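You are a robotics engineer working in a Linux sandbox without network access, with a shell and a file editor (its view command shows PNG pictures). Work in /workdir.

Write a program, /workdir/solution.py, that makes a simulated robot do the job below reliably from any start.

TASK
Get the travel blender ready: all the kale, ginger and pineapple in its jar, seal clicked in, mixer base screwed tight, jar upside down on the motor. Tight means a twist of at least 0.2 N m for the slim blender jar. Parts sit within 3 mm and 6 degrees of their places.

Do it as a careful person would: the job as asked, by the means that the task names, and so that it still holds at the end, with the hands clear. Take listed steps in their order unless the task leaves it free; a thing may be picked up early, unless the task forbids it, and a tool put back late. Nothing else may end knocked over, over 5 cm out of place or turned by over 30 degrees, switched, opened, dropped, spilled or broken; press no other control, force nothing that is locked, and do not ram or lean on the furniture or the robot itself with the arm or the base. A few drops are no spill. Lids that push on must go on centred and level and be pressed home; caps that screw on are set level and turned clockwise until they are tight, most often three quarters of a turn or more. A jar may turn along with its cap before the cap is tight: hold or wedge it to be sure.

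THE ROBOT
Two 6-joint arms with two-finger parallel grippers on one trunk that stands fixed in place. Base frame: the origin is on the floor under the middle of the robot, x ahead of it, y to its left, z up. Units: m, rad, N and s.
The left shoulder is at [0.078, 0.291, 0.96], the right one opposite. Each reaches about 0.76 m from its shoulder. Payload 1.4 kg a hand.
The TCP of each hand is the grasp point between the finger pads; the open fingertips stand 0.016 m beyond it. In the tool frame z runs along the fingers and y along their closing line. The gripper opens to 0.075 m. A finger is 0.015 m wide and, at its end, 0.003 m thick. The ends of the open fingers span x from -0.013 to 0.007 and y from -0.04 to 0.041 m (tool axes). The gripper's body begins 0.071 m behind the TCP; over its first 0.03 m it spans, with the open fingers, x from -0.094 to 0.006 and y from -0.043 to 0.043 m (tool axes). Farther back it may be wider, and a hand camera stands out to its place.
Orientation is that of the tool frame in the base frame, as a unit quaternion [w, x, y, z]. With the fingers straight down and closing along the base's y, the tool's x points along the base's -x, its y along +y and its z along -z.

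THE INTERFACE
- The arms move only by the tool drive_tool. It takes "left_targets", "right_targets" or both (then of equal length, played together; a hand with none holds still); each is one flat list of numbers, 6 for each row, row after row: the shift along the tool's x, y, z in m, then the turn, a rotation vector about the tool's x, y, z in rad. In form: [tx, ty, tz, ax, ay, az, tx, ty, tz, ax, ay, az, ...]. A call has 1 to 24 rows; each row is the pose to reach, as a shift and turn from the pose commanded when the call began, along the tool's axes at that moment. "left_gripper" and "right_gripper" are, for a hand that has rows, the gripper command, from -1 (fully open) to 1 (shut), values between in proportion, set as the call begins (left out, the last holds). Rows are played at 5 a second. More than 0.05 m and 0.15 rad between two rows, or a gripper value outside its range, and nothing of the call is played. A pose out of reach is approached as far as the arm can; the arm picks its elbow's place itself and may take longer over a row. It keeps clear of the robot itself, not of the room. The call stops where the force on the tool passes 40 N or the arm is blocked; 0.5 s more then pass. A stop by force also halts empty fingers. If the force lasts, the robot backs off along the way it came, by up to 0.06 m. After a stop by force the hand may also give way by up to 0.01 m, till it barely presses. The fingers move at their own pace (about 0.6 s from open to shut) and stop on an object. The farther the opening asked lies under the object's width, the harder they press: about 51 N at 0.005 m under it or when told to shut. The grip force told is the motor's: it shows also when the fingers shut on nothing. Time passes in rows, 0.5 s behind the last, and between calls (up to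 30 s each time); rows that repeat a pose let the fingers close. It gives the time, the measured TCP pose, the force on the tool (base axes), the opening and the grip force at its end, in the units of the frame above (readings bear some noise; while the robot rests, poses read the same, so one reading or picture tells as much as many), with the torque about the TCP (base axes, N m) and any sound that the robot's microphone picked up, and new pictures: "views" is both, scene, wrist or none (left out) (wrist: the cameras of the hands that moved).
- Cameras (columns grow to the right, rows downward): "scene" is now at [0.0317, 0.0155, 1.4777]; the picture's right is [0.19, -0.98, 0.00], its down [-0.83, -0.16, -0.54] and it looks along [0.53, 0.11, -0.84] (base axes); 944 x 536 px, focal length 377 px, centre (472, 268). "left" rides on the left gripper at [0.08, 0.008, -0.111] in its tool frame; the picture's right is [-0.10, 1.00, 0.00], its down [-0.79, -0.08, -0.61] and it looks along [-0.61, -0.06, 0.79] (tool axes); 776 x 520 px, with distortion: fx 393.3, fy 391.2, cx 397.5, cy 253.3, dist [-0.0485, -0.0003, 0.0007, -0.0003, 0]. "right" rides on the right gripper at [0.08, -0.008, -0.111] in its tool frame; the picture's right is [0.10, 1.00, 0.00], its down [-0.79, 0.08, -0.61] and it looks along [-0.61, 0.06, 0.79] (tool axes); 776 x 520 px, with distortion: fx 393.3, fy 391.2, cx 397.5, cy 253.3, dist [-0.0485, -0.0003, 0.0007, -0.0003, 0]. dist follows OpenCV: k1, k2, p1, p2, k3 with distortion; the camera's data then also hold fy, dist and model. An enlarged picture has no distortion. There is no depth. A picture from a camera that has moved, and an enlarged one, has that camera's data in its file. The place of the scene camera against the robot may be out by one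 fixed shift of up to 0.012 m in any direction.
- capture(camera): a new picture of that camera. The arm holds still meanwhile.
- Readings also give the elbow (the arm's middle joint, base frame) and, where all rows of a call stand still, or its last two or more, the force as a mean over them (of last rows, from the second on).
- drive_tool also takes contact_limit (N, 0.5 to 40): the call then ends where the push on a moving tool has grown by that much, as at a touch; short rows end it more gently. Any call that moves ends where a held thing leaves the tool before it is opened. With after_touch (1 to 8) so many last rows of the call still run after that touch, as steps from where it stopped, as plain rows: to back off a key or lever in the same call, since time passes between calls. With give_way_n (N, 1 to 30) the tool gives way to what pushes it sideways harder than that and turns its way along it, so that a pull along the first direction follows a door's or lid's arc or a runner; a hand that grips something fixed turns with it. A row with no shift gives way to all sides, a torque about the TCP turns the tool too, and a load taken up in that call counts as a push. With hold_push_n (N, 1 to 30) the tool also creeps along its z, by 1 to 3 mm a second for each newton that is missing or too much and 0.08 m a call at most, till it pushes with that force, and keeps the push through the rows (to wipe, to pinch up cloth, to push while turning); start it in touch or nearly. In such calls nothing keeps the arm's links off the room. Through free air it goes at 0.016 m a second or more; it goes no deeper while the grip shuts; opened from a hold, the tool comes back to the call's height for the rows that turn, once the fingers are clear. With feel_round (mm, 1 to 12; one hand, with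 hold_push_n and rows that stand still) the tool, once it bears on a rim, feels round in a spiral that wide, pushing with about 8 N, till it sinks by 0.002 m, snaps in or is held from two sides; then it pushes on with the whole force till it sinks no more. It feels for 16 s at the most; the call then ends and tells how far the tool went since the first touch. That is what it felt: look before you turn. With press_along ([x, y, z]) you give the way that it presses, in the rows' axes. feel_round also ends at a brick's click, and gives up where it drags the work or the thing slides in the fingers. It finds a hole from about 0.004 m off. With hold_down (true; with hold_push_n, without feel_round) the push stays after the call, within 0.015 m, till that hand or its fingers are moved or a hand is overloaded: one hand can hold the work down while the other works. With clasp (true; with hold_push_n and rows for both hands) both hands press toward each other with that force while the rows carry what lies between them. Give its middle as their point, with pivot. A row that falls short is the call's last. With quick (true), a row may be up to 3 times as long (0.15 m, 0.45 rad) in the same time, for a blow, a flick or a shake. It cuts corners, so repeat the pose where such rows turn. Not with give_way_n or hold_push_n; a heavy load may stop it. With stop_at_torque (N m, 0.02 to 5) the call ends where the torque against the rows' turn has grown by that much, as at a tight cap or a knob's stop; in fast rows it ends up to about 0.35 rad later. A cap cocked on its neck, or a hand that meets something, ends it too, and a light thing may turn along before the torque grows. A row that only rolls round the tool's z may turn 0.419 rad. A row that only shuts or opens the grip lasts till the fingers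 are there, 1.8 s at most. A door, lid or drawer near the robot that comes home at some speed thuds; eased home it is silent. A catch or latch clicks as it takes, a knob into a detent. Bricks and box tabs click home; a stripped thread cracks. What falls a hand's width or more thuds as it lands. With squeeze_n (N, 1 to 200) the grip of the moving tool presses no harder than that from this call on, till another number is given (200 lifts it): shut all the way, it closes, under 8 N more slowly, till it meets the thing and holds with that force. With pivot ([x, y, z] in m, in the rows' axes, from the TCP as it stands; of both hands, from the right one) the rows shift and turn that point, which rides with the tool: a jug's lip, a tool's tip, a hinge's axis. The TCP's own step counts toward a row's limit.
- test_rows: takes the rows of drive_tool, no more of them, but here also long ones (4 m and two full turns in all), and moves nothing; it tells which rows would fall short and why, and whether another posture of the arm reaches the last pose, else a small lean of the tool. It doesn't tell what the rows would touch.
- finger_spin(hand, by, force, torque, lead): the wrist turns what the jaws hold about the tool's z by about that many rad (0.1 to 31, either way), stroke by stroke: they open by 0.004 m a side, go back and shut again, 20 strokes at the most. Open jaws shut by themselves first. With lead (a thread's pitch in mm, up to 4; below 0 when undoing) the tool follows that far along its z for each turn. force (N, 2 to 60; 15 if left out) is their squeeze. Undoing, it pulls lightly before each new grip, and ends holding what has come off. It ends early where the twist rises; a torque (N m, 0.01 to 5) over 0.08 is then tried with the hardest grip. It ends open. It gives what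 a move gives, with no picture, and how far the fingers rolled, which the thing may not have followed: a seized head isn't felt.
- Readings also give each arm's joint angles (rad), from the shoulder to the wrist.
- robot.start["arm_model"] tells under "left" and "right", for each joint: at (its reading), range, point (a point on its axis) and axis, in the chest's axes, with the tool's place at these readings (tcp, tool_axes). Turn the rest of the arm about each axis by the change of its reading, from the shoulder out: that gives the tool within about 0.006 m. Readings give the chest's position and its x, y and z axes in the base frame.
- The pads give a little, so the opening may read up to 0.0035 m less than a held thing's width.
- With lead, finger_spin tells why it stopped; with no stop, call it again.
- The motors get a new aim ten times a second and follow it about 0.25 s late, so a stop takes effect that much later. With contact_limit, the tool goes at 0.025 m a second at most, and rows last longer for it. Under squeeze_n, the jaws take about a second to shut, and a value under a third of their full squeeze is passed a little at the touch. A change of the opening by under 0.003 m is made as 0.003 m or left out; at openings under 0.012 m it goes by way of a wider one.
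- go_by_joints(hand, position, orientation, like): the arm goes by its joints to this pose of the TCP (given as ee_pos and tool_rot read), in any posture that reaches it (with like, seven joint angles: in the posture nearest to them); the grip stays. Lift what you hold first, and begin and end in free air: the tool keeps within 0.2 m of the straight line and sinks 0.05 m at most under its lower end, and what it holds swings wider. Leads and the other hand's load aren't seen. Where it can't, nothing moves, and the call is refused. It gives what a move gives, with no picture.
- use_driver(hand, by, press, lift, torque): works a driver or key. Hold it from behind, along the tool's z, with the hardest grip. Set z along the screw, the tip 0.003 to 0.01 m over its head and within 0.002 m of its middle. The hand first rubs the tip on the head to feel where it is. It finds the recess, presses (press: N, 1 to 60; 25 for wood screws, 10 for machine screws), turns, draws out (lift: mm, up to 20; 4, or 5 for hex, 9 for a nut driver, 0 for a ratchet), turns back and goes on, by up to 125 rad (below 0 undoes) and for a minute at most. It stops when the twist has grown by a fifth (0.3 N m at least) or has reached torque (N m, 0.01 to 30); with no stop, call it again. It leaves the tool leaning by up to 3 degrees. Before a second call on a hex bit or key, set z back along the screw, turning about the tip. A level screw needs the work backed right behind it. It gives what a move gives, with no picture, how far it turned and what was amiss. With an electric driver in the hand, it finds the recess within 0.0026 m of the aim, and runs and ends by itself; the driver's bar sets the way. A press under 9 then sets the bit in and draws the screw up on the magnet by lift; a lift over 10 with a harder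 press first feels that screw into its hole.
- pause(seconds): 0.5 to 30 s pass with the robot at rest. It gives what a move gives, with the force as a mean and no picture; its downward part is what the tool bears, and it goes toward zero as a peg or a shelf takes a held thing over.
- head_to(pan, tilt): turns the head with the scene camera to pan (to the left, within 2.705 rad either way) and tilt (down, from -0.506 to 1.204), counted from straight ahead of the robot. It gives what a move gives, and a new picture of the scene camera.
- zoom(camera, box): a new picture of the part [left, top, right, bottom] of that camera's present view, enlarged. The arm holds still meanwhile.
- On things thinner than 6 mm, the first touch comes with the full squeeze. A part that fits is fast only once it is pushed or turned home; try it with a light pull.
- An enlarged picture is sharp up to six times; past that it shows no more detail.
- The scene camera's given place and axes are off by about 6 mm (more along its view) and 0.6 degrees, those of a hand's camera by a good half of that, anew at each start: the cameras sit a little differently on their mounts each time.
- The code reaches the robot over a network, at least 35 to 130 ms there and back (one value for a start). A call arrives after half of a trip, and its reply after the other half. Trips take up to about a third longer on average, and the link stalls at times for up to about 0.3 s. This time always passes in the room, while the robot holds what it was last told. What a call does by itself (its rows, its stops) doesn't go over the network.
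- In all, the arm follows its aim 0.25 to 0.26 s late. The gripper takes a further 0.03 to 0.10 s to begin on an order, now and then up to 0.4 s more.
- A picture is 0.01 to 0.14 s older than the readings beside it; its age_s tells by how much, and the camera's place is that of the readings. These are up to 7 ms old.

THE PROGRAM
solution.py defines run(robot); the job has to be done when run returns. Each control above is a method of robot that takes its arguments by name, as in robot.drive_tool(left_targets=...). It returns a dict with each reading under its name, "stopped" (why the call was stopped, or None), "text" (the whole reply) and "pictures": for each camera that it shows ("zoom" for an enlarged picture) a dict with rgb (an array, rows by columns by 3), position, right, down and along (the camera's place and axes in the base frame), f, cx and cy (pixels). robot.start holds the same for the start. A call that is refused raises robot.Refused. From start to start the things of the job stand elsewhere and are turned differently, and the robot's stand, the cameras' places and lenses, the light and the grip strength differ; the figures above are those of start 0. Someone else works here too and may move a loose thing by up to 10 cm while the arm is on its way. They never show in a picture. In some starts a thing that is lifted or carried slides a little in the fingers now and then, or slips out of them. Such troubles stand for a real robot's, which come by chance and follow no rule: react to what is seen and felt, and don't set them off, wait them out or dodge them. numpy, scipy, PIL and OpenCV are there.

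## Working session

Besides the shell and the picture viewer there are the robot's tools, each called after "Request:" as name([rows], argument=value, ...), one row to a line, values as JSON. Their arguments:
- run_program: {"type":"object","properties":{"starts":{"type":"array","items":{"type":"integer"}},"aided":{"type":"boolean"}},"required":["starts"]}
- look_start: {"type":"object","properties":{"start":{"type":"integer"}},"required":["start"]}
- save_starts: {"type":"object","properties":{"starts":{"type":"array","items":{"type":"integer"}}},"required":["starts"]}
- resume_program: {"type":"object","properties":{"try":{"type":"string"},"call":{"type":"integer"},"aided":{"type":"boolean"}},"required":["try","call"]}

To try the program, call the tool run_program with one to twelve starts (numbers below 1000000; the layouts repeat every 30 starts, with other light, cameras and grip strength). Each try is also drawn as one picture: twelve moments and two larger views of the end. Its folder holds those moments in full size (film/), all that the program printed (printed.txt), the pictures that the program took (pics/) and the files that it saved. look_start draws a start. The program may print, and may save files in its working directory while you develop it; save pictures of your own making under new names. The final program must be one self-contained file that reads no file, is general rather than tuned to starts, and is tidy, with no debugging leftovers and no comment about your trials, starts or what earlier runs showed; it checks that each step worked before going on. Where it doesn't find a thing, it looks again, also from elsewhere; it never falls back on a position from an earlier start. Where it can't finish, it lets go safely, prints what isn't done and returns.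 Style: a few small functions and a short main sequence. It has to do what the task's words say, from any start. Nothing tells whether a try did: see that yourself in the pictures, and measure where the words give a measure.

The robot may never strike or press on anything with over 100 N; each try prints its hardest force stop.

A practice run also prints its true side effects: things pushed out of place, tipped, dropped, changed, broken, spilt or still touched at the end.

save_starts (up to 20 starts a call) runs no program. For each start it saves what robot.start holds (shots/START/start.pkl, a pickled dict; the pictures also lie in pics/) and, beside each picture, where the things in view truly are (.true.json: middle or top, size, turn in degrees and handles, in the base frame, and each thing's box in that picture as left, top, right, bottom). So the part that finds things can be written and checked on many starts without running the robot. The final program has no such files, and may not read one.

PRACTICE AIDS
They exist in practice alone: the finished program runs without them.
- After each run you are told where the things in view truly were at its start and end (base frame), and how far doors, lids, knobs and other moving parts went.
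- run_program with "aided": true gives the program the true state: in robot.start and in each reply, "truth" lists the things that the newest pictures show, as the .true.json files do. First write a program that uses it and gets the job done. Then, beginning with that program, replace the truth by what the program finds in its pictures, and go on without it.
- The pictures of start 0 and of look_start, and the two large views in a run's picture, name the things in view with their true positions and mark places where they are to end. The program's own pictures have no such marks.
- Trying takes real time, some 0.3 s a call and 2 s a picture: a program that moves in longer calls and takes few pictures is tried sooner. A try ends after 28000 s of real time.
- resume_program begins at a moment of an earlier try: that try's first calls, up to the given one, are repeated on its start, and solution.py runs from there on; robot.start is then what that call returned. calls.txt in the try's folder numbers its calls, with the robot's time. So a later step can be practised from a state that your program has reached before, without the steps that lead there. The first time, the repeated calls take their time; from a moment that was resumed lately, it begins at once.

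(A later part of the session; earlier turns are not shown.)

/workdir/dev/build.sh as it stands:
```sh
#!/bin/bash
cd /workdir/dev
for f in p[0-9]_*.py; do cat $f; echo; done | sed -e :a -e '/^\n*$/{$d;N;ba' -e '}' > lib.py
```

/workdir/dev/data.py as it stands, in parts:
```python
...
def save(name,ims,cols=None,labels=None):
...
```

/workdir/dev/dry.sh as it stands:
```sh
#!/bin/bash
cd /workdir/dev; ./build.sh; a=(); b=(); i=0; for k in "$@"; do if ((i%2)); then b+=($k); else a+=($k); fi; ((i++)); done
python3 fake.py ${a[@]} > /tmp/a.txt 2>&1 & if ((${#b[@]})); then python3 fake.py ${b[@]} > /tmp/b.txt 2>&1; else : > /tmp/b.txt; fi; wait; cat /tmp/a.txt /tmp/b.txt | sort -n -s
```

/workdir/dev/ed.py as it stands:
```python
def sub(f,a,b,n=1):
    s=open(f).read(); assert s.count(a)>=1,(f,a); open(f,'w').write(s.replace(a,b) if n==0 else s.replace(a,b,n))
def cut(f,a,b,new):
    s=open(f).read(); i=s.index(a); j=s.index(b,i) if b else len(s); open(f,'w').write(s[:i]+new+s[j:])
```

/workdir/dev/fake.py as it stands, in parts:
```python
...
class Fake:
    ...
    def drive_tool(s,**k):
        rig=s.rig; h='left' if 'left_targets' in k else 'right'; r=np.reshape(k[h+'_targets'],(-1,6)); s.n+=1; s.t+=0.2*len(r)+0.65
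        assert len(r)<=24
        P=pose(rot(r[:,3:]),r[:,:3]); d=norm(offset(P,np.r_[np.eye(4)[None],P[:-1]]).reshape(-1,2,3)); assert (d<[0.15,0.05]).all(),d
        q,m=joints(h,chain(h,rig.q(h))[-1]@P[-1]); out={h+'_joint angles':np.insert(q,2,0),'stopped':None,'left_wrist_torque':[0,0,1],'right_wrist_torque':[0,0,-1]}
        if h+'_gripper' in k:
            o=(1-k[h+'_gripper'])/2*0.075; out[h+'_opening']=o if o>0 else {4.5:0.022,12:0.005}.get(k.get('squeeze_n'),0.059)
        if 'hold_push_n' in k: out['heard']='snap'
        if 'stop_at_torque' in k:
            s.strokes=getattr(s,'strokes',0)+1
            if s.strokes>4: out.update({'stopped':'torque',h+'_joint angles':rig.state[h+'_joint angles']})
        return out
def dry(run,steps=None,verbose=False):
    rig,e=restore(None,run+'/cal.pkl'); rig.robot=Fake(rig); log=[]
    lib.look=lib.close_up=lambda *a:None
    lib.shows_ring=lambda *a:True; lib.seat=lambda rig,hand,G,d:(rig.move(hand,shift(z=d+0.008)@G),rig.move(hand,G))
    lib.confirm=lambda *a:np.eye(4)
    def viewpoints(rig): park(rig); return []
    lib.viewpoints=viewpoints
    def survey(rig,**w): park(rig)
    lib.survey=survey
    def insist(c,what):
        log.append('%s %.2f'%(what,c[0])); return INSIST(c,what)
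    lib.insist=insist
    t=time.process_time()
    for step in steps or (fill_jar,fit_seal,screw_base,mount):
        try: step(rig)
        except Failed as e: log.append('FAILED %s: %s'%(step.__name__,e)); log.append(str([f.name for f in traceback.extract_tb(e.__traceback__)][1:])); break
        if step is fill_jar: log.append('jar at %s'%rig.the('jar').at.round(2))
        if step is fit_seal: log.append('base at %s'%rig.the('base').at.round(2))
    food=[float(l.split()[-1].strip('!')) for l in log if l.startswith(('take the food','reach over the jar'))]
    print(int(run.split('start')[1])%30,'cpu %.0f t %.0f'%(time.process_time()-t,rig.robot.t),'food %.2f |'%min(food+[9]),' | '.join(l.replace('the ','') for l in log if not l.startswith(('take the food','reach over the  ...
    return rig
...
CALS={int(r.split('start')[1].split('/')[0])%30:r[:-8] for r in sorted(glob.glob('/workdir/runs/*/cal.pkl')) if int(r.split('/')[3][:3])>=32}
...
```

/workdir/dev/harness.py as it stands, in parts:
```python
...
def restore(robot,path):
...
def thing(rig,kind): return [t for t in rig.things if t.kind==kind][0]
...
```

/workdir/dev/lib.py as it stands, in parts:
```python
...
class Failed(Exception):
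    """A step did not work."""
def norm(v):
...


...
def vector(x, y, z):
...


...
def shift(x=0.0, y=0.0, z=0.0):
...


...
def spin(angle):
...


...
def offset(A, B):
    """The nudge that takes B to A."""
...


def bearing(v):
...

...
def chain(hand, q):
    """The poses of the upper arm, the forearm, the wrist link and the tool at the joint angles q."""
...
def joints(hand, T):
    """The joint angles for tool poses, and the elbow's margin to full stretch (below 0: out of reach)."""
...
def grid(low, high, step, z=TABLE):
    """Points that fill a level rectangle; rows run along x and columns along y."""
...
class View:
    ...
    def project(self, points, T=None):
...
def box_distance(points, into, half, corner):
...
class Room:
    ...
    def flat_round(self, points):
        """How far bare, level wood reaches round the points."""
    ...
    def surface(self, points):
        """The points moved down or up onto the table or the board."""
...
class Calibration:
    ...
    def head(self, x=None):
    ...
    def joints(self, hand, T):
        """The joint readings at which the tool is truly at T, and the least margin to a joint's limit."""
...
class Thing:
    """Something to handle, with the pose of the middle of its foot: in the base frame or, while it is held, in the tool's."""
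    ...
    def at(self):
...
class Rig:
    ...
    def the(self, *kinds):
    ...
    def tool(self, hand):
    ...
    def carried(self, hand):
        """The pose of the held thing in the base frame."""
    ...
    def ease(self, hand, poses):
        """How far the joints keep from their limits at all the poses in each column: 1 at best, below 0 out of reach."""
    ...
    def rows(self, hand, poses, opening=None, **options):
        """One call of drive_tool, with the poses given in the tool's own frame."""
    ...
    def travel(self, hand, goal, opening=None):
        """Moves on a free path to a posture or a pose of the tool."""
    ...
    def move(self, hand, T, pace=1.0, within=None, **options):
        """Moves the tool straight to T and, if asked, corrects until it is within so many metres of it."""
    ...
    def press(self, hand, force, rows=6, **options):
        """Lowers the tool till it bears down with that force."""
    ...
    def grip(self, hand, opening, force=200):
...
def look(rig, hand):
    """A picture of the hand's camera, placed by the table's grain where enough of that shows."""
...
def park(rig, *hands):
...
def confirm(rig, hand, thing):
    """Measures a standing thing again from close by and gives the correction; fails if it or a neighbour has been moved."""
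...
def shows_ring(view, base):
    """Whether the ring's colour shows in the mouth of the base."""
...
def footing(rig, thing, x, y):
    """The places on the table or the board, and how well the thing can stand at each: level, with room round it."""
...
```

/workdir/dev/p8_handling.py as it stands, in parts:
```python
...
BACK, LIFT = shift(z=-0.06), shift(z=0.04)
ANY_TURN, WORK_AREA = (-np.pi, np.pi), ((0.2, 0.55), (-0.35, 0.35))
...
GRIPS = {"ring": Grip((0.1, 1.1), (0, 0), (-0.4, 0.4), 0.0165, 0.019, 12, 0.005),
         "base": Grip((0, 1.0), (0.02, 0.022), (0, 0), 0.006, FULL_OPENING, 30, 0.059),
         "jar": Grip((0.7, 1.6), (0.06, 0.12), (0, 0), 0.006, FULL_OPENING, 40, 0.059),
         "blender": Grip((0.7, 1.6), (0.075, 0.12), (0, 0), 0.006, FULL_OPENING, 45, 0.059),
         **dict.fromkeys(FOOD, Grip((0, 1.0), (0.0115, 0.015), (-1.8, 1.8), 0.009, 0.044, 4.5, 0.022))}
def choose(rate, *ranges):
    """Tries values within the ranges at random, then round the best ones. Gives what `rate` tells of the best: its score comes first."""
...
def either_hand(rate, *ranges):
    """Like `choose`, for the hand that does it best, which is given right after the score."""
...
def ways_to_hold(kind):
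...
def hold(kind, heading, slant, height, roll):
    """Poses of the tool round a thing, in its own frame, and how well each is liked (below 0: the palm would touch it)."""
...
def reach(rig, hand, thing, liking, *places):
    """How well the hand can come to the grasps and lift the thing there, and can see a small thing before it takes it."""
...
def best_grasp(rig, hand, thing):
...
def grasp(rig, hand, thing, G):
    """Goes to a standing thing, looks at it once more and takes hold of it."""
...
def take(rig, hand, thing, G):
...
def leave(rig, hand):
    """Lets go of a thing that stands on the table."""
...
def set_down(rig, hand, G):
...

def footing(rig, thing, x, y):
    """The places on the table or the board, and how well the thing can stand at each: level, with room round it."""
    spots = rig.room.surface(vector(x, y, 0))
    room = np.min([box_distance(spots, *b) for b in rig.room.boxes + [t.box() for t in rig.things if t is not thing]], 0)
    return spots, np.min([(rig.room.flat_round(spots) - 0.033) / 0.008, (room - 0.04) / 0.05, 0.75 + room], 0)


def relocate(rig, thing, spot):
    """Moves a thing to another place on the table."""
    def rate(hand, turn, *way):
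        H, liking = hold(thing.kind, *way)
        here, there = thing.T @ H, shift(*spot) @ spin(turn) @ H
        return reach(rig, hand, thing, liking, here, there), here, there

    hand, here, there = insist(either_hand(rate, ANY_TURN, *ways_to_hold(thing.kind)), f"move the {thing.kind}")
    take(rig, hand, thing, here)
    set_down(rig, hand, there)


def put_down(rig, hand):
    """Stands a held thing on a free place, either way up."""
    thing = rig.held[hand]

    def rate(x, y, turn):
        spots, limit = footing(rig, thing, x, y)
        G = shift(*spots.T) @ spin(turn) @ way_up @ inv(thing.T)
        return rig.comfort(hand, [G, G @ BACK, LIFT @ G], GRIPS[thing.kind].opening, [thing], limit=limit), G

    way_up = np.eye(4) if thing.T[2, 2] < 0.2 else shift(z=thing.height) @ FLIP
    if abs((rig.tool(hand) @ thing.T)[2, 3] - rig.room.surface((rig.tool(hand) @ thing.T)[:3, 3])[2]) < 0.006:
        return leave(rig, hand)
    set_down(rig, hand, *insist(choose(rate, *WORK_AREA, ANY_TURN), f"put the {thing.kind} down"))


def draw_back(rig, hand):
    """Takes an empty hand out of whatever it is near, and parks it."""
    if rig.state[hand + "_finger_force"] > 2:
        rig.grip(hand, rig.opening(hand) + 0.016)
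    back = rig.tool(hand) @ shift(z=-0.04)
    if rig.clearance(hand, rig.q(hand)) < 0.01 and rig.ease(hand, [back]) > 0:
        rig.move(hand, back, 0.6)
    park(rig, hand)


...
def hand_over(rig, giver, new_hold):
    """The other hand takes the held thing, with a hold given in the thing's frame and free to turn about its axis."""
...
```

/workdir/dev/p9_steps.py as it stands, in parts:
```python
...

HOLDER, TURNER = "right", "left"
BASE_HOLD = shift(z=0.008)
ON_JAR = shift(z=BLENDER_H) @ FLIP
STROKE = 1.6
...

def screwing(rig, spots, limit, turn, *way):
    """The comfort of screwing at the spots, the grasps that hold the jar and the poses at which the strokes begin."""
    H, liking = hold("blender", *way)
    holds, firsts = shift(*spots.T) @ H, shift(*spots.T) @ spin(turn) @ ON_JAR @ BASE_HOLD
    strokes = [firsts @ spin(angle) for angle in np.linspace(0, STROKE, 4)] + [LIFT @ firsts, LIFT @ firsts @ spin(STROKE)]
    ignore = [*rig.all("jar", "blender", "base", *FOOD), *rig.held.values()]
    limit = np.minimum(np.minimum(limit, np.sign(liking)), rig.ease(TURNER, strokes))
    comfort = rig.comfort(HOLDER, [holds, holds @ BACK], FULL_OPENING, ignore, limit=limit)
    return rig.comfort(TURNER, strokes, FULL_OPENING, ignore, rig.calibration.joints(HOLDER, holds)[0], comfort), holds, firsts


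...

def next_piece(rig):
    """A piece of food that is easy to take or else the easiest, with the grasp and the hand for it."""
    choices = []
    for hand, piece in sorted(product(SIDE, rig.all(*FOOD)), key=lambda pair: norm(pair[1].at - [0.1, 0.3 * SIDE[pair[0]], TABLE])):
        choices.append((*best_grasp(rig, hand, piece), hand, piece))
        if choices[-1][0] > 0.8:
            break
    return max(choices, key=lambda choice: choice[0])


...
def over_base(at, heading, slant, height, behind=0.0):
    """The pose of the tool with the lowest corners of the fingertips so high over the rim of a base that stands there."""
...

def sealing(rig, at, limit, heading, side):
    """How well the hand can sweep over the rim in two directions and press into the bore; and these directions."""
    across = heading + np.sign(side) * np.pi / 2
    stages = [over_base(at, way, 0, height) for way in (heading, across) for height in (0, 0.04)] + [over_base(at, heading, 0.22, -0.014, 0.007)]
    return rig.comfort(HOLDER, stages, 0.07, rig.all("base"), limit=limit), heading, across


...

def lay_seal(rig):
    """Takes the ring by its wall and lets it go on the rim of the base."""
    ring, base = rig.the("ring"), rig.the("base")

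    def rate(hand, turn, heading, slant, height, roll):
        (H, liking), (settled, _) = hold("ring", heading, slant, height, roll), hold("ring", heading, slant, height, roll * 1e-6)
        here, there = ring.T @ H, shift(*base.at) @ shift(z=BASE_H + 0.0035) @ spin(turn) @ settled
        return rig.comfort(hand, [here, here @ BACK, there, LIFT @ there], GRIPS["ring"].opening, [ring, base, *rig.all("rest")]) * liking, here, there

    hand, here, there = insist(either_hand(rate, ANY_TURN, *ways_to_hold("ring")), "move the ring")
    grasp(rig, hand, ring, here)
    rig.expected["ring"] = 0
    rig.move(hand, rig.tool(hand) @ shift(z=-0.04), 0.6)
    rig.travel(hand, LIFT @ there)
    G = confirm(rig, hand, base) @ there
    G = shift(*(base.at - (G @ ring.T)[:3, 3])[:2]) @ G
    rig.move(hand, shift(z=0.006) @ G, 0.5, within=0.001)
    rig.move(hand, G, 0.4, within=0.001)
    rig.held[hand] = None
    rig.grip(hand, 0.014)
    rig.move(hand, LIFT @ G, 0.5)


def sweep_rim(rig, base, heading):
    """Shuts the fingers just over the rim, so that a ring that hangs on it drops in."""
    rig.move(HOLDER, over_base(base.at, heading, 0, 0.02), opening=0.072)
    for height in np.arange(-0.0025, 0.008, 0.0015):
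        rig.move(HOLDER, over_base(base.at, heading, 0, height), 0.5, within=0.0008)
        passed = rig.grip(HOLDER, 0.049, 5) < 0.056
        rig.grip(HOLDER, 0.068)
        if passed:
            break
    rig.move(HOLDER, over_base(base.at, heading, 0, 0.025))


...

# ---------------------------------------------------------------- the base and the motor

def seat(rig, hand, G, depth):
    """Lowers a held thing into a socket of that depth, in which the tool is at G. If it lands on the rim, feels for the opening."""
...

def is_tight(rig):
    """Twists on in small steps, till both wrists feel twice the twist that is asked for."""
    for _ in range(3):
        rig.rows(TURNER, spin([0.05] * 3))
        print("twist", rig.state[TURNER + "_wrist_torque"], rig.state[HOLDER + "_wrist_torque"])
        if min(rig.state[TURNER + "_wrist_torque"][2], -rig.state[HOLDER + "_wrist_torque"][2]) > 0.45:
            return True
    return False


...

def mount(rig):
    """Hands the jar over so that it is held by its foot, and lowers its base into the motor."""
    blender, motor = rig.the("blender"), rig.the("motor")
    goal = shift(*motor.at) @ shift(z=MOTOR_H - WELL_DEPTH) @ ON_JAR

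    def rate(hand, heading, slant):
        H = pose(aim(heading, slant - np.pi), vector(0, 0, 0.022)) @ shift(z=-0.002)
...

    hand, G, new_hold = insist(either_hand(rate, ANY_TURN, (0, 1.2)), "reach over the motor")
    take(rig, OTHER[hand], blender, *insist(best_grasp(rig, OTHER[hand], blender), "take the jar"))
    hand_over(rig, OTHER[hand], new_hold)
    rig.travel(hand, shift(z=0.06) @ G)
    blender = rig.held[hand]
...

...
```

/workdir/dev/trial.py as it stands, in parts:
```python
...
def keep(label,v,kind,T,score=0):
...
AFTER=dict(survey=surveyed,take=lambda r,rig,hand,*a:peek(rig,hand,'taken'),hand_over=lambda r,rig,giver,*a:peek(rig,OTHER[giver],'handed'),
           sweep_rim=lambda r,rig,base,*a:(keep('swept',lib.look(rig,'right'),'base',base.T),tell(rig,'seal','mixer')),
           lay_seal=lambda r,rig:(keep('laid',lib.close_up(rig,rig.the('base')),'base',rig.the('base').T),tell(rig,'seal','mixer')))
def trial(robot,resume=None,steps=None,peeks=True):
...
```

```bash
cd /workdir/dev && cat > /tmp/t.py <<'EOF'
import sys; sys.path.insert(0,'/workdir/dev')
from fake import *
import data
lib.print=lambda *a:None
ims=[]
for k in (8,18,15,13):
    rig,e=restore(None,CALS[k]+'/cal.pkl'); rig.robot=Fake(rig); jar=rig.the('jar')
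    print(k,[(t.kind,t.at.round(2).tolist()) for t in rig.things])
    g=grid((0.15,-0.45),(0.65,0.45),0.004)
    sp,lim=footing(rig,jar,g[...,0],g[...,1])
    l2=(0.66 - norm(vector(g[...,0] - 0.06, abs(g[...,1]) + 0.3, 0))) / 0.03
    im=np.dstack([np.clip(lim,0,1)*255,np.clip(l2,0,1)*80,np.clip(rig.room.flat_round(sp)/0.04,0,1)*155]).astype(np.uint8)
    im=cv2.resize(im[::-1,::-1],None,fx=3,fy=3,interpolation=0)
    uv=rig.head.project(g); top=cv2.remap(rig.head.rgb,uv,None,1); top=cv2.resize(top[::-1,::-1],None,fx=3,fy=3)
    ims+=[top,im]
data.save('a',ims,2)
EOF
python3 /tmp/t.py
```

```text
8 [('motor', [0.51, 0.17, 0.74]), ('base', [0.5, 0.31, 0.74]), ('ring', [0.69, -0.05, 0.76]), ('kale', [0.4, 0.32, 0.74]), ('kale', [0.36, 0.24, 0.75]), ('kale', [0.25, 0.42, 0.74]), ('ginger', [0.53, 0.01, 0.74]), ('pineapple', [0.25, 0.26, 0.75]), ('pineapple', [0.29, 0.09, 0.74]), ('pineapple', [0.39, -0.01, 0.74]), ('jar', [0.61, 0.21, 0.74])]
18 [('motor', [0.43, -0.39, 0.74]), ('jar', [0.37, -0.53, 0.74]), ('base', [0.55, -0.58, 0.74]), ('ring', [0.25, -0.63, 0.76]), ('rest', [0.25, -0.63, 0.74]), ('kale', [0.36, -0.05, 0.75]), ('kale', [0.47, -0.13, 0.74]), ('kale', [0.3, -0.35, 0.74]), ('pineapple', [0.23, -0.44, 0.74]), ('pineapple', [0.2, -0.53, 0.74]), ('pineapple', [0.29, -0.09, 0.75]), ('ginger', [0.45, -0.06, 0.74])]
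15 [('motor', [0.51, 0.17, 0.74]), ('jar', [0.63, 0.09, 0.74]), ('base', [0.49, 0.02, 0.74]), ('ring', [0.61, -0.1, 0.76]), ('rest', [0.61, -0.1, 0.74]), ('kale', [0.41, 0.11, 0.74]), ('kale', [0.26, 0.12, 0.74]), ('kale', [0.38, 0.06, 0.74]), ('pineapple', [0.22, 0.27, 0.75]), ('pineapple', [0.41, 0.29, 0.74]), ('pineapple', [0.31, 0.18, 0.75]), ('ginger', [0.61, 0.15, 0.74])]
13 [('motor', [0.53, -0.24, 0.74]), ('jar', [0.56, -0.41, 0.74]), ('base', [0.33, -0.39, 0.74]), ('ring', [0.49, -0.54, 0.76]), ('rest', [0.49, -0.54, 0.74]), ('kale', [0.38, -0.31, 0.74]), ('kale', [0.58, -0.02, 0.74]), ('kale', [0.52, 0.11, 0.74]), ('pineapple', [0.3, -0.2, 0.74]), ('pineapple', [0.4, -0.19, 0.74]), ('pineapple', [0.32, -0.1, 0.74]), ('ginger', [0.56, -0.15, 0.74])]
```

View /workdir/pics/a.png

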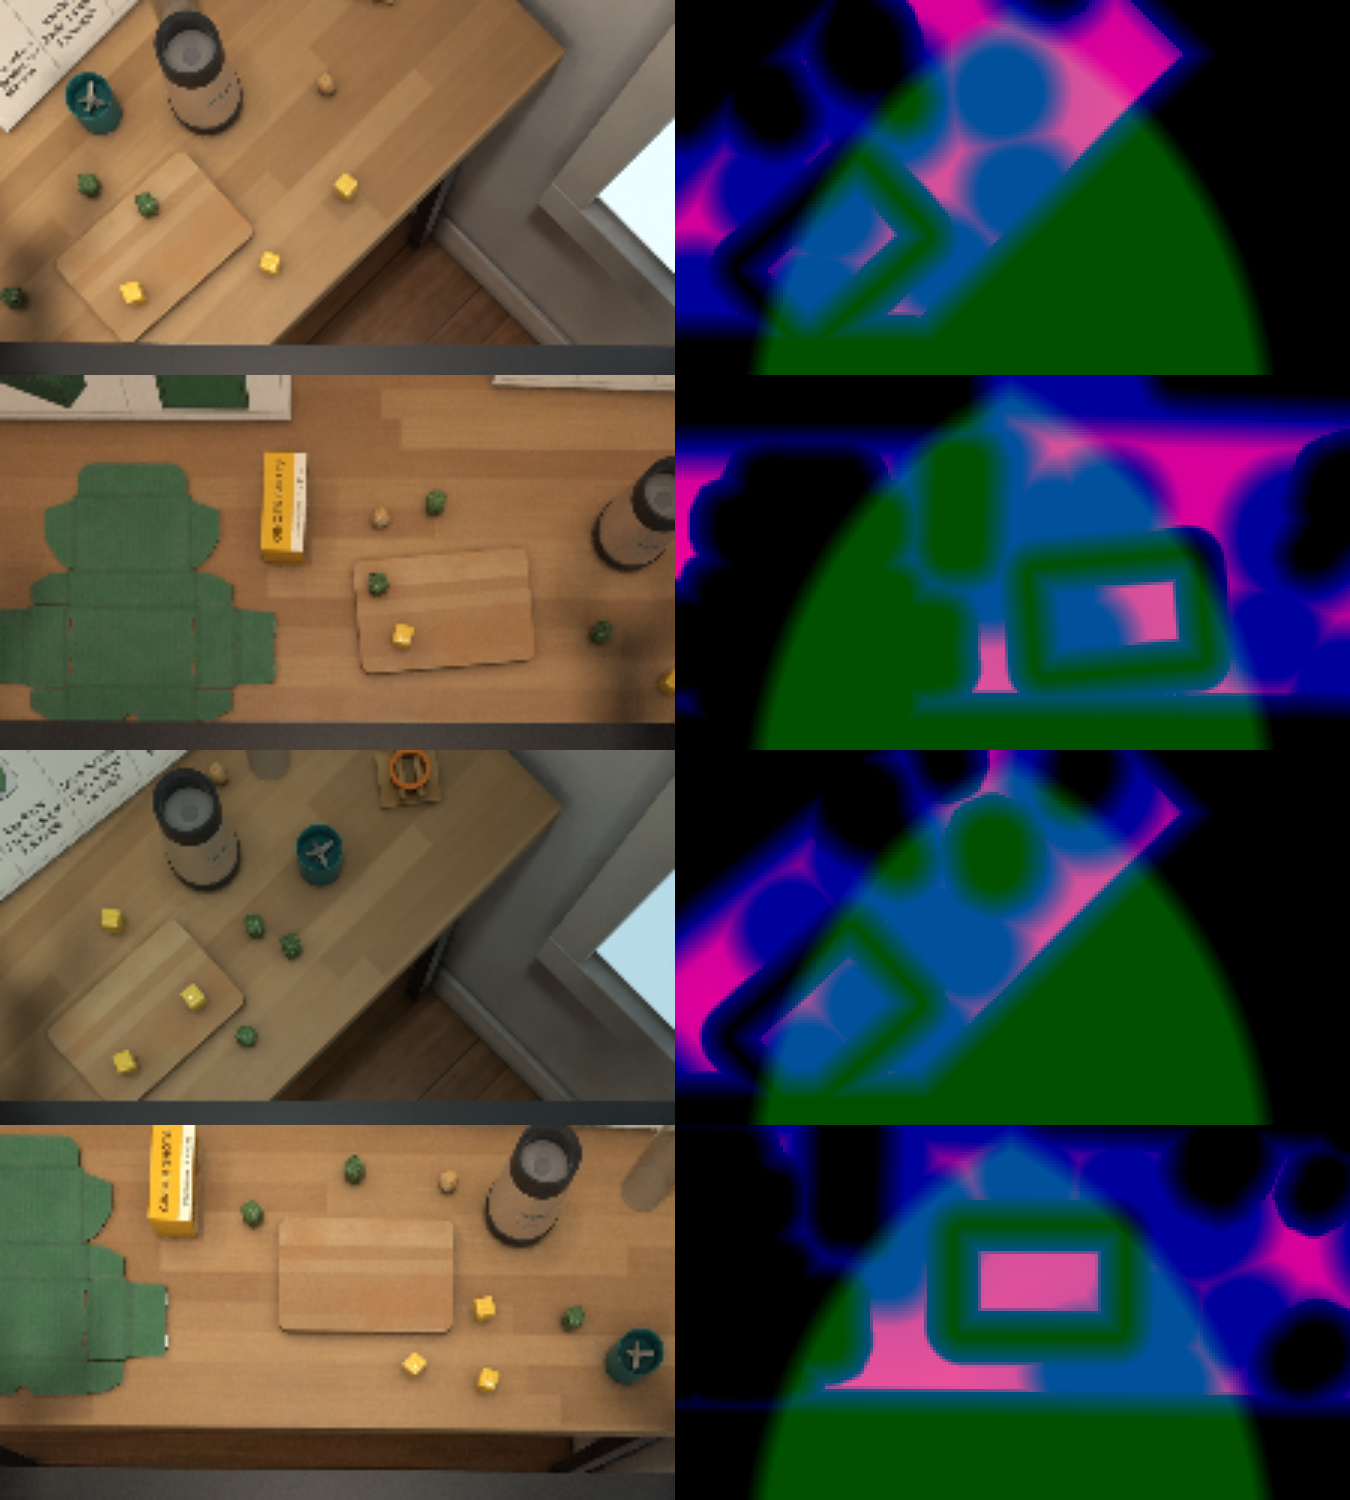

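```bash
cd /workdir/dev && cat > /tmp/e4.py <<'EOF'
from ed import *
f='p8_handling.py'
cut(f,'def footing','def relocate','''def footing(rig, thing, x, y):
    """The places on the table or the board, and how well the thing can stand at each: level, with room round it, in reach of both hands."""
    spots = rig.room.surface(vector(x, y, 0))
    room = np.min([box_distance(spots, *b) for b in rig.room.boxes + [t.box() for t in rig.things if t is not thing]], 0)
    far = norm(vector(x - 0.06, abs(y) + 0.3, 0))
    return spots, np.min([(rig.room.flat_round(spots) - 0.033) / 0.008, (room - 0.04) / 0.05, 0.75 + room, (0.66 - far) / 0.03], 0)


''')
open(f,'a').write('''

def fetch(rig, hand, thing, new_hold):
    """Gets a thing into the hand with that hold: directly if it can, else by way of the other hand."""
    def rate(turn):
        G = thing.T @ spin(turn) @ new_hold
        return reach(rig, hand, thing, np.ones(len(G)), G), G

    score, G = choose(rate, ANY_TURN)
    if score > 0.3:
        return take(rig, hand, thing, G)
    if best_grasp(rig, OTHER[hand], thing)[0] < 0.3:
        take(rig, hand, thing, *insist(best_grasp(rig, hand, thing), f"take the {thing.kind}"))
        put_down(rig, hand)
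    take(rig, OTHER[hand], thing, *insist(best_grasp(rig, OTHER[hand], thing), f"take the {thing.kind}"))
    hand_over(rig, OTHER[hand], new_hold)
''')
cut(f,'''    if abs((rig.tool(hand) @ thing.T)[2, 3]''','''def draw_back''','''    foot = rig.carried(hand)[:3, 3]
    if abs(foot - rig.room.surface(foot))[2] < 0.006:
        return leave(rig, hand)
    set_down(rig, hand, *insist(choose(rate, *WORK_AREA, ANY_TURN), f"put the {thing.kind} down"))


''')
f='p9_steps.py'
sub(f,'HOLDER, TURNER = "right", "left"\n','')
cut(f,'def screwing','def next_piece','''def screwing(rig, spots, limit, holder, turn, *way):
    """The comfort of screwing at the spots, the grasps that hold the jar and the poses at which the other hand's strokes begin."""
    H, liking = hold("blender", *way)
    holds, firsts = shift(*spots.T) @ H, shift(*spots.T) @ spin(turn) @ ON_JAR @ BASE_HOLD
    strokes = [firsts @ spin(angle) for angle in np.linspace(0, STROKE, 4)] + [LIFT @ firsts, LIFT @ firsts @ spin(STROKE)]
    ignore = [*rig.all("jar", "blender", "base", *FOOD), *rig.held.values()]
    limit = np.minimum(np.minimum(limit, np.sign(liking)), rig.ease(OTHER[holder], strokes))
    comfort = rig.comfort(holder, [holds, holds @ BACK], FULL_OPENING, ignore, limit=limit)
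    return rig.comfort(OTHER[holder], strokes, FULL_OPENING, ignore, rig.calibration.joints(holder, holds)[0], comfort), holds, firsts


def best_screwing(rig, jar):
    return either_hand(partial(screwing, rig, jar.at, 1.0), ANY_TURN, *ways_to_hold("blender"))


def bring_jar(rig, jar, away_from=()):
    """Stands the jar where both hands can work at it."""
    def rate(holder, x, y, *rest):
        spots, limit = footing(rig, jar, x, y)
        limit = np.min([limit] + [norm(spots - other.at) / 0.2 - 0.4 for other in away_from], 0)
        return screwing(rig, spots, limit, holder, *rest)[0], spots

    relocate(rig, jar, insist(either_hand(rate, *WORK_AREA, ANY_TURN, *ways_to_hold("blender")), "stand the jar")[1])
    survey(rig)


''')
cut(f,'def sealing','def lay_seal','''def sealing(rig, at, limit, hand, heading, side):
    """How well the hand can sweep over the rim in two directions and press into the bore; and these directions."""
    across = heading + np.sign(side) * np.pi / 2
    stages = [over_base(at, way, 0, height) for way in (heading, across) for height in (0, 0.04)] + [over_base(at, heading, 0.22, -0.014, 0.007)]
    return rig.comfort(hand, stages, 0.07, rig.all("base"), limit=limit), heading, across


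def best_sealing(rig, base):
    return either_hand(partial(sealing, rig, base.at, 1.0), ANY_TURN, (-1, 1))


def bring_base(rig, base):
    """Stands the base where the seal can be pressed in."""
    def rate(hand, x, y, *rest):
        spots, limit = footing(rig, base, x, y)
        return sealing(rig, spots, limit, hand, *rest)[0], spots

    relocate(rig, base, insist(either_hand(rate, *WORK_AREA, ANY_TURN, (-1, 1)), "stand the base")[1])


''')
cut(f,'def sweep_rim','# ---------------------------------------------------------------- the base and','''def sweep_rim(rig, hand, base, heading):
    """Shuts the fingers just over the rim, so that a ring that hangs on it drops in."""
    rig.move(hand, over_base(base.at, heading, 0, 0.02), opening=0.072)
    for height in np.arange(-0.0025, 0.008, 0.0015):
        rig.move(hand, over_base(base.at, heading, 0, height), 0.5, within=0.0008)
        passed = rig.grip(hand, 0.049, 5) < 0.056
        rig.grip(hand, 0.068)
        if passed:
            break
    rig.move(hand, over_base(base.at, heading, 0, 0.025))


def press_seal(rig):
    """Centres the ring and presses it down the bore, with a fingertip on either side, till it clicks."""
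    base = rig.the("base")
    hand, heading, across = insist(best_sealing(rig, base), "press the seal in")
    park(rig, OTHER[hand])
    rig.travel(hand, over_base(base.at, across, 0, 0.04))
    confirm(rig, hand, base)
    if not shows_ring(look(rig, hand), base):
        rig.expected["ring"] = 1
        raise Failed("the ring is not on the base")
    sweep_rim(rig, hand, base, across)
    sweep_rim(rig, hand, base, heading)
    rig.move(hand, over_base(base.at, heading, 0.22, 0.03, 0.007), opening=0.041)
    confirm(rig, hand, base)
    rig.move(hand, over_base(base.at, heading, 0.22, 0.002, 0.007), 0.5, within=0.0007)
    for force in (10, 16, 22):
        if "snap" not in rig.heard:
            rig.press(hand, force, 14)
    rig.grip(hand, 0.0378)
    rig.move(hand, over_base(base.at, heading, 0.22, 0.04, 0.007), 0.5)


def fit_seal(rig):
    if "snap" not in rig.heard:
        if best_sealing(rig, rig.the("base"))[0] < 0.4:
            bring_base(rig, rig.the("base"))
        if rig.all("ring"):
            lay_seal(rig)
        press_seal(rig)
    if "snap" not in rig.heard:
        raise Failed("the seal did not click")

''')
cut(f,'def is_tight','def mount','''def is_tight(rig, hand):
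    """Twists on in small steps, till both wrists feel twice the twist that is asked for."""
    for _ in range(3):
        reply = rig.rows(hand, spin([0.05] * 3))
        print("twist", reply[hand + "_wrist_torque"], reply[OTHER[hand] + "_wrist_torque"])
        if min(reply[hand + "_wrist_torque"][2], -reply[OTHER[hand] + "_wrist_torque"][2]) > 0.45:
            return True
    return False


def stroke(rig, hand, **options):
    """Turns the base clockwise as far as the wrist goes, and lets go of it; tells whether it came tight."""
    before = rig.tool(hand)
    q = rig.calibration.joints(hand, rig.tool(hand) @ spin(np.linspace(0, STROKE, 21)[1:]))[0]
    stopped = rig.rows(hand, inv(chain(hand, rig.q(hand))[-1]) @ chain(hand, q)[-1], stop_at_torque=0.35, **options)["stopped"]
    print("stroke", -offset(rig.tool(hand), before)[2], stopped)
    tight = stopped and is_tight(rig, hand)
    rig.grip(hand, FULL_OPENING)
    rig.move(hand, shift(z=0.032) @ rig.tool(hand))
    return tight


def set_base_on(rig, hand, G):
    """Sets the base level on the jar that the other hand holds, with the tool near G. From then on the two are one thing."""
    base, jar = rig.held[hand], rig.held[OTHER[hand]]
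    seat(rig, hand, G @ inv(BASE_HOLD) @ spin(bearing((BASE_HOLD @ base.T)[:3, 0])) @ inv(base.T), 0.012)
    rig.held = {hand: None, OTHER[hand]: Thing("blender", jar.T)}
    rig.expected = {"motor": 1, "blender": 1}


def screw_base(rig):
    """One hand holds the jar on the table while the other turns the base, stroke by stroke."""
    if best_screwing(rig, rig.the("jar", "blender"))[0] < 0.2:
        bring_jar(rig, rig.the("jar", "blender"))
    jar = rig.the("jar", "blender")
    spot, (holder, steady, first) = jar.at, insist(best_screwing(rig, jar), "screw the base on")
    turner = OTHER[holder]
    if rig.all("base"):
        fetch(rig, turner, rig.the("base"), BASE_HOLD)
    grasp(rig, holder, jar, steady)
    rig.travel(turner, shift(z=0.045) @ first)
    for _ in range(10):
        G, options = shift(*(rig.carried(holder)[:3, 3] - spot)[:2]) @ first, {}
        if rig.held[turner]:
            set_base_on(rig, turner, G)
            options = {"hold_push_n": 4}
        else:
            rig.move(turner, shift(z=0.03) @ G, within=0.002, opening=FULL_OPENING)
            rig.move(turner, G, 0.6, within=0.0015)
            rig.grip(turner, 0, GRIPS["base"].squeeze)
        if stroke(rig, turner, **options):
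            park(rig, turner)
            return leave(rig, holder)
    raise Failed("the base did not come tight")


''')
sub(f,'''    take(rig, OTHER[hand], blender, *insist(best_grasp(rig, OTHER[hand], blender), "take the jar"))
    hand_over(rig, OTHER[hand], new_hold)
''','''    fetch(rig, hand, blender, new_hold)
''')
sub('fake.py',"'left_wrist_torque':[0,0,1],'right_wrist_torque':[0,0,-1]}","h+'_wrist_torque':[0,0,1],OTHER[h]+'_wrist_torque':[0,0,-1]}")
sub('fake.py',"log.append('%s %.2f'%(what,c[0]))","log.append('%s %s%.2f'%(what,c[1][0].upper() if isinstance(c[1],str) else '',c[0]))")
sub('fake.py',"float(l.split()[-1].strip('!'))","float(l.split()[-1].strip('LR!'))")
sub('trial.py',"sweep_rim=lambda r,rig,base,*a:(keep('swept',lib.look(rig,'right'),'base',base.T)","sweep_rim=lambda r,rig,hand,base,*a:(keep('swept',lib.look(rig,hand),'base',base.T)")
EOF
PYTHONPATH=. python3 /tmp/e4.py; ./dry.sh $(seq 0 18) 2>&1 | cut -c1-400 | sed 's/move jar [LR]1.00 | //; s/ over / /g'
```

```text
0 cpu 11 t 294 food 0.91 | stand jar R0.89 | jar at [0.31 0.22 0.75] | base at [ 0.51 -0.08  0.74] | screw base on R0.94 | take base 1.00 | hand base 0.72 | reach motor L0.96 | take blender 1.00 | hand blender 0.93
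1 cpu 13 t 287 food 0.90 | stand jar R0.89 | jar at [0.31 0.23 0.75] | base at [ 0.48 -0.11  0.74] | screw base on R0.91 | take base 1.00 | hand base 0.83 | reach motor L0.96 | take blender 1.00 | hand blender 0.91
2 cpu 13 t 289 food 0.92 | stand jar R0.87 | jar at [0.28 0.24 0.75] | base at [0.39 0.12 0.74] | screw base on R0.87 | take base 0.96 | hand base 0.88 | reach motor L0.99 | take blender 0.99 | hand blender 0.95
3 cpu 12 t 269 food 1.00 | stand jar R0.86 | jar at [0.39 0.24 0.75] | base at [0.49 0.01 0.74] | screw base on R0.91 | take base 0.96 | hand base 0.90 | reach motor L0.96 | take blender 0.99 | hand blender 0.90
4 cpu 14 t 291 food 0.95 | stand jar R0.85 | jar at [0.31 0.15 0.75] | base at [ 0.55 -0.16  0.74] | screw base on R0.95 | take base 0.97 | hand base 0.86 | reach motor L0.94 | take blender 1.00 | hand blender 0.91
5 cpu 12 t 282 food 0.91 | stand jar R0.73 | jar at [0.41 0.18 0.75] | base at [ 0.55 -0.03  0.74] | screw base on R0.74 | take base 0.95 | hand base 0.88 | reach motor L0.96 | take blender 1.00 | hand blender 0.94
6 cpu 13 t 303 food 0.95 | stand jar R0.87 | jar at [0.29 0.16 0.75] | base at [ 0.31 -0.04  0.74] | screw base on R0.92 | take base 1.00 | hand base 0.77 | reach motor L0.97 | take blender 1.00 | hand blender 0.91
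7 cpu 13 t 276 food 0.90 | stand jar R0.86 | jar at [0.34 0.22 0.75] | base at [0.32 0.06 0.74] | screw base on R0.90 | take base 1.00 | hand base 0.80 | reach motor L0.95 | take blender 1.00 | hand blender 0.94
8 cpu 14 t 315 food 0.93 | stand jar R0.63 | jar at [0.34 0.16 0.75] | base at [0.5  0.31 0.74] | screw base on R0.94 | take base 0.98 | put base down 0.94 | take base 1.00 | hand base 0.82 | reach motor L0.99 | take blender 0.99 | hand blender 0.94
9 cpu 10 t 283 food 1.00 | stand jar R0.86 | jar at [0.37 0.24 0.75] | base at [0.51 0.04 0.74] | screw base on R1.00 | take base 0.93 | hand base 0.98 | reach motor L0.97 | take blender 0.99 | hand blender 0.90
10 cpu 17 t 306 food 0.94 | stand jar R0.86 | jar at [0.28 0.18 0.75] | base at [ 0.43 -0.06  0.74] | screw base on R0.86 | take base 1.00 | hand base 0.83 | reach motor L1.00 | take blender 0.99 | hand blender 0.88
11 cpu 15 t 310 food 0.94 | stand jar R0.62 | jar at [0.36 0.13 0.75] | base at [ 0.57 -0.16  0.74] | screw base on R0.66 | take base 0.96 | hand base 0.88 | reach motor L0.90 | take blender 1.00 | hand blender 0.95
12 cpu 13 t 296 food 0.94 | stand jar R0.87 | jar at [0.33 0.14 0.75] | base at [ 0.5  -0.16  0.74] | screw base on R0.92 | take base 1.00 | hand base 0.72 | reach motor L0.94 | take blender 1.00 | hand blender 0.92
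13 cpu 13 t 297 food 0.92 | stand jar R0.81 | jar at [0.38 0.18 0.74] | base at [ 0.33 -0.39  0.74] | screw base on R0.86 | take base 1.00 | hand base 0.84 | reach motor R0.98 | take blender 1.00 | hand blender 0.91
14 cpu 12 t 279 food 1.01 | stand jar R0.85 | jar at [0.27 0.3  0.75] | base at [ 0.47 -0.05  0.74] | screw base on R1.00 | take base 1.00 | hand base 0.72 | reach motor L0.98 | take blender 0.98 | hand blender 0.96
15 cpu 23 t 298 food 0.99 | stand jar R0.51 | stand jar R0.61 | move jar L1.00 | jar at [0.33 0.02 0.74] | base at [0.49 0.02 0.74] | screw base on R0.80 | take base 0.95 | hand base 0.88 | reach motor L0.99 | take blender 1.00 | hand blender 0.95
16 cpu 16 t 299 food 0.94 | stand jar R0.87 | jar at [0.33 0.16 0.75] | base at [ 0.53 -0.22  0.74] | screw base on R0.91 | take base 1.00 | hand base 0.79 | reach motor L0.98 | take blender 1.00 | hand blender 0.95
17 cpu 16 t 269 food 1.00 | stand jar R0.73 | jar at [0.39 0.22 0.75] | base at [ 0.4  -0.06  0.74] | screw base on R0.91 | take base 1.00 | hand base 0.80 | reach motor L0.96 | take blender 1.00 | hand blender 0.96
18 cpu 15 t 296 food 1.00 | stand jar L0.87 | jar at [ 0.35 -0.21  0.75] | base at [ 0.55 -0.58  0.74] | screw base on L1.00 | take base 0.94 | put base down 0.89 | take base 0.92 | hand base 0.91 | reach motor R1.00 | take blender 0.99 | hand blender 0.98
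```

```bash
cd /workdir && cat > solution.py <<'EOF'
import sys; sys.path.insert(0,'/workdir/dev')
from trial import *
def run(robot): trial(robot)
EOF
dev/build.sh
```

```text
(no output)
```

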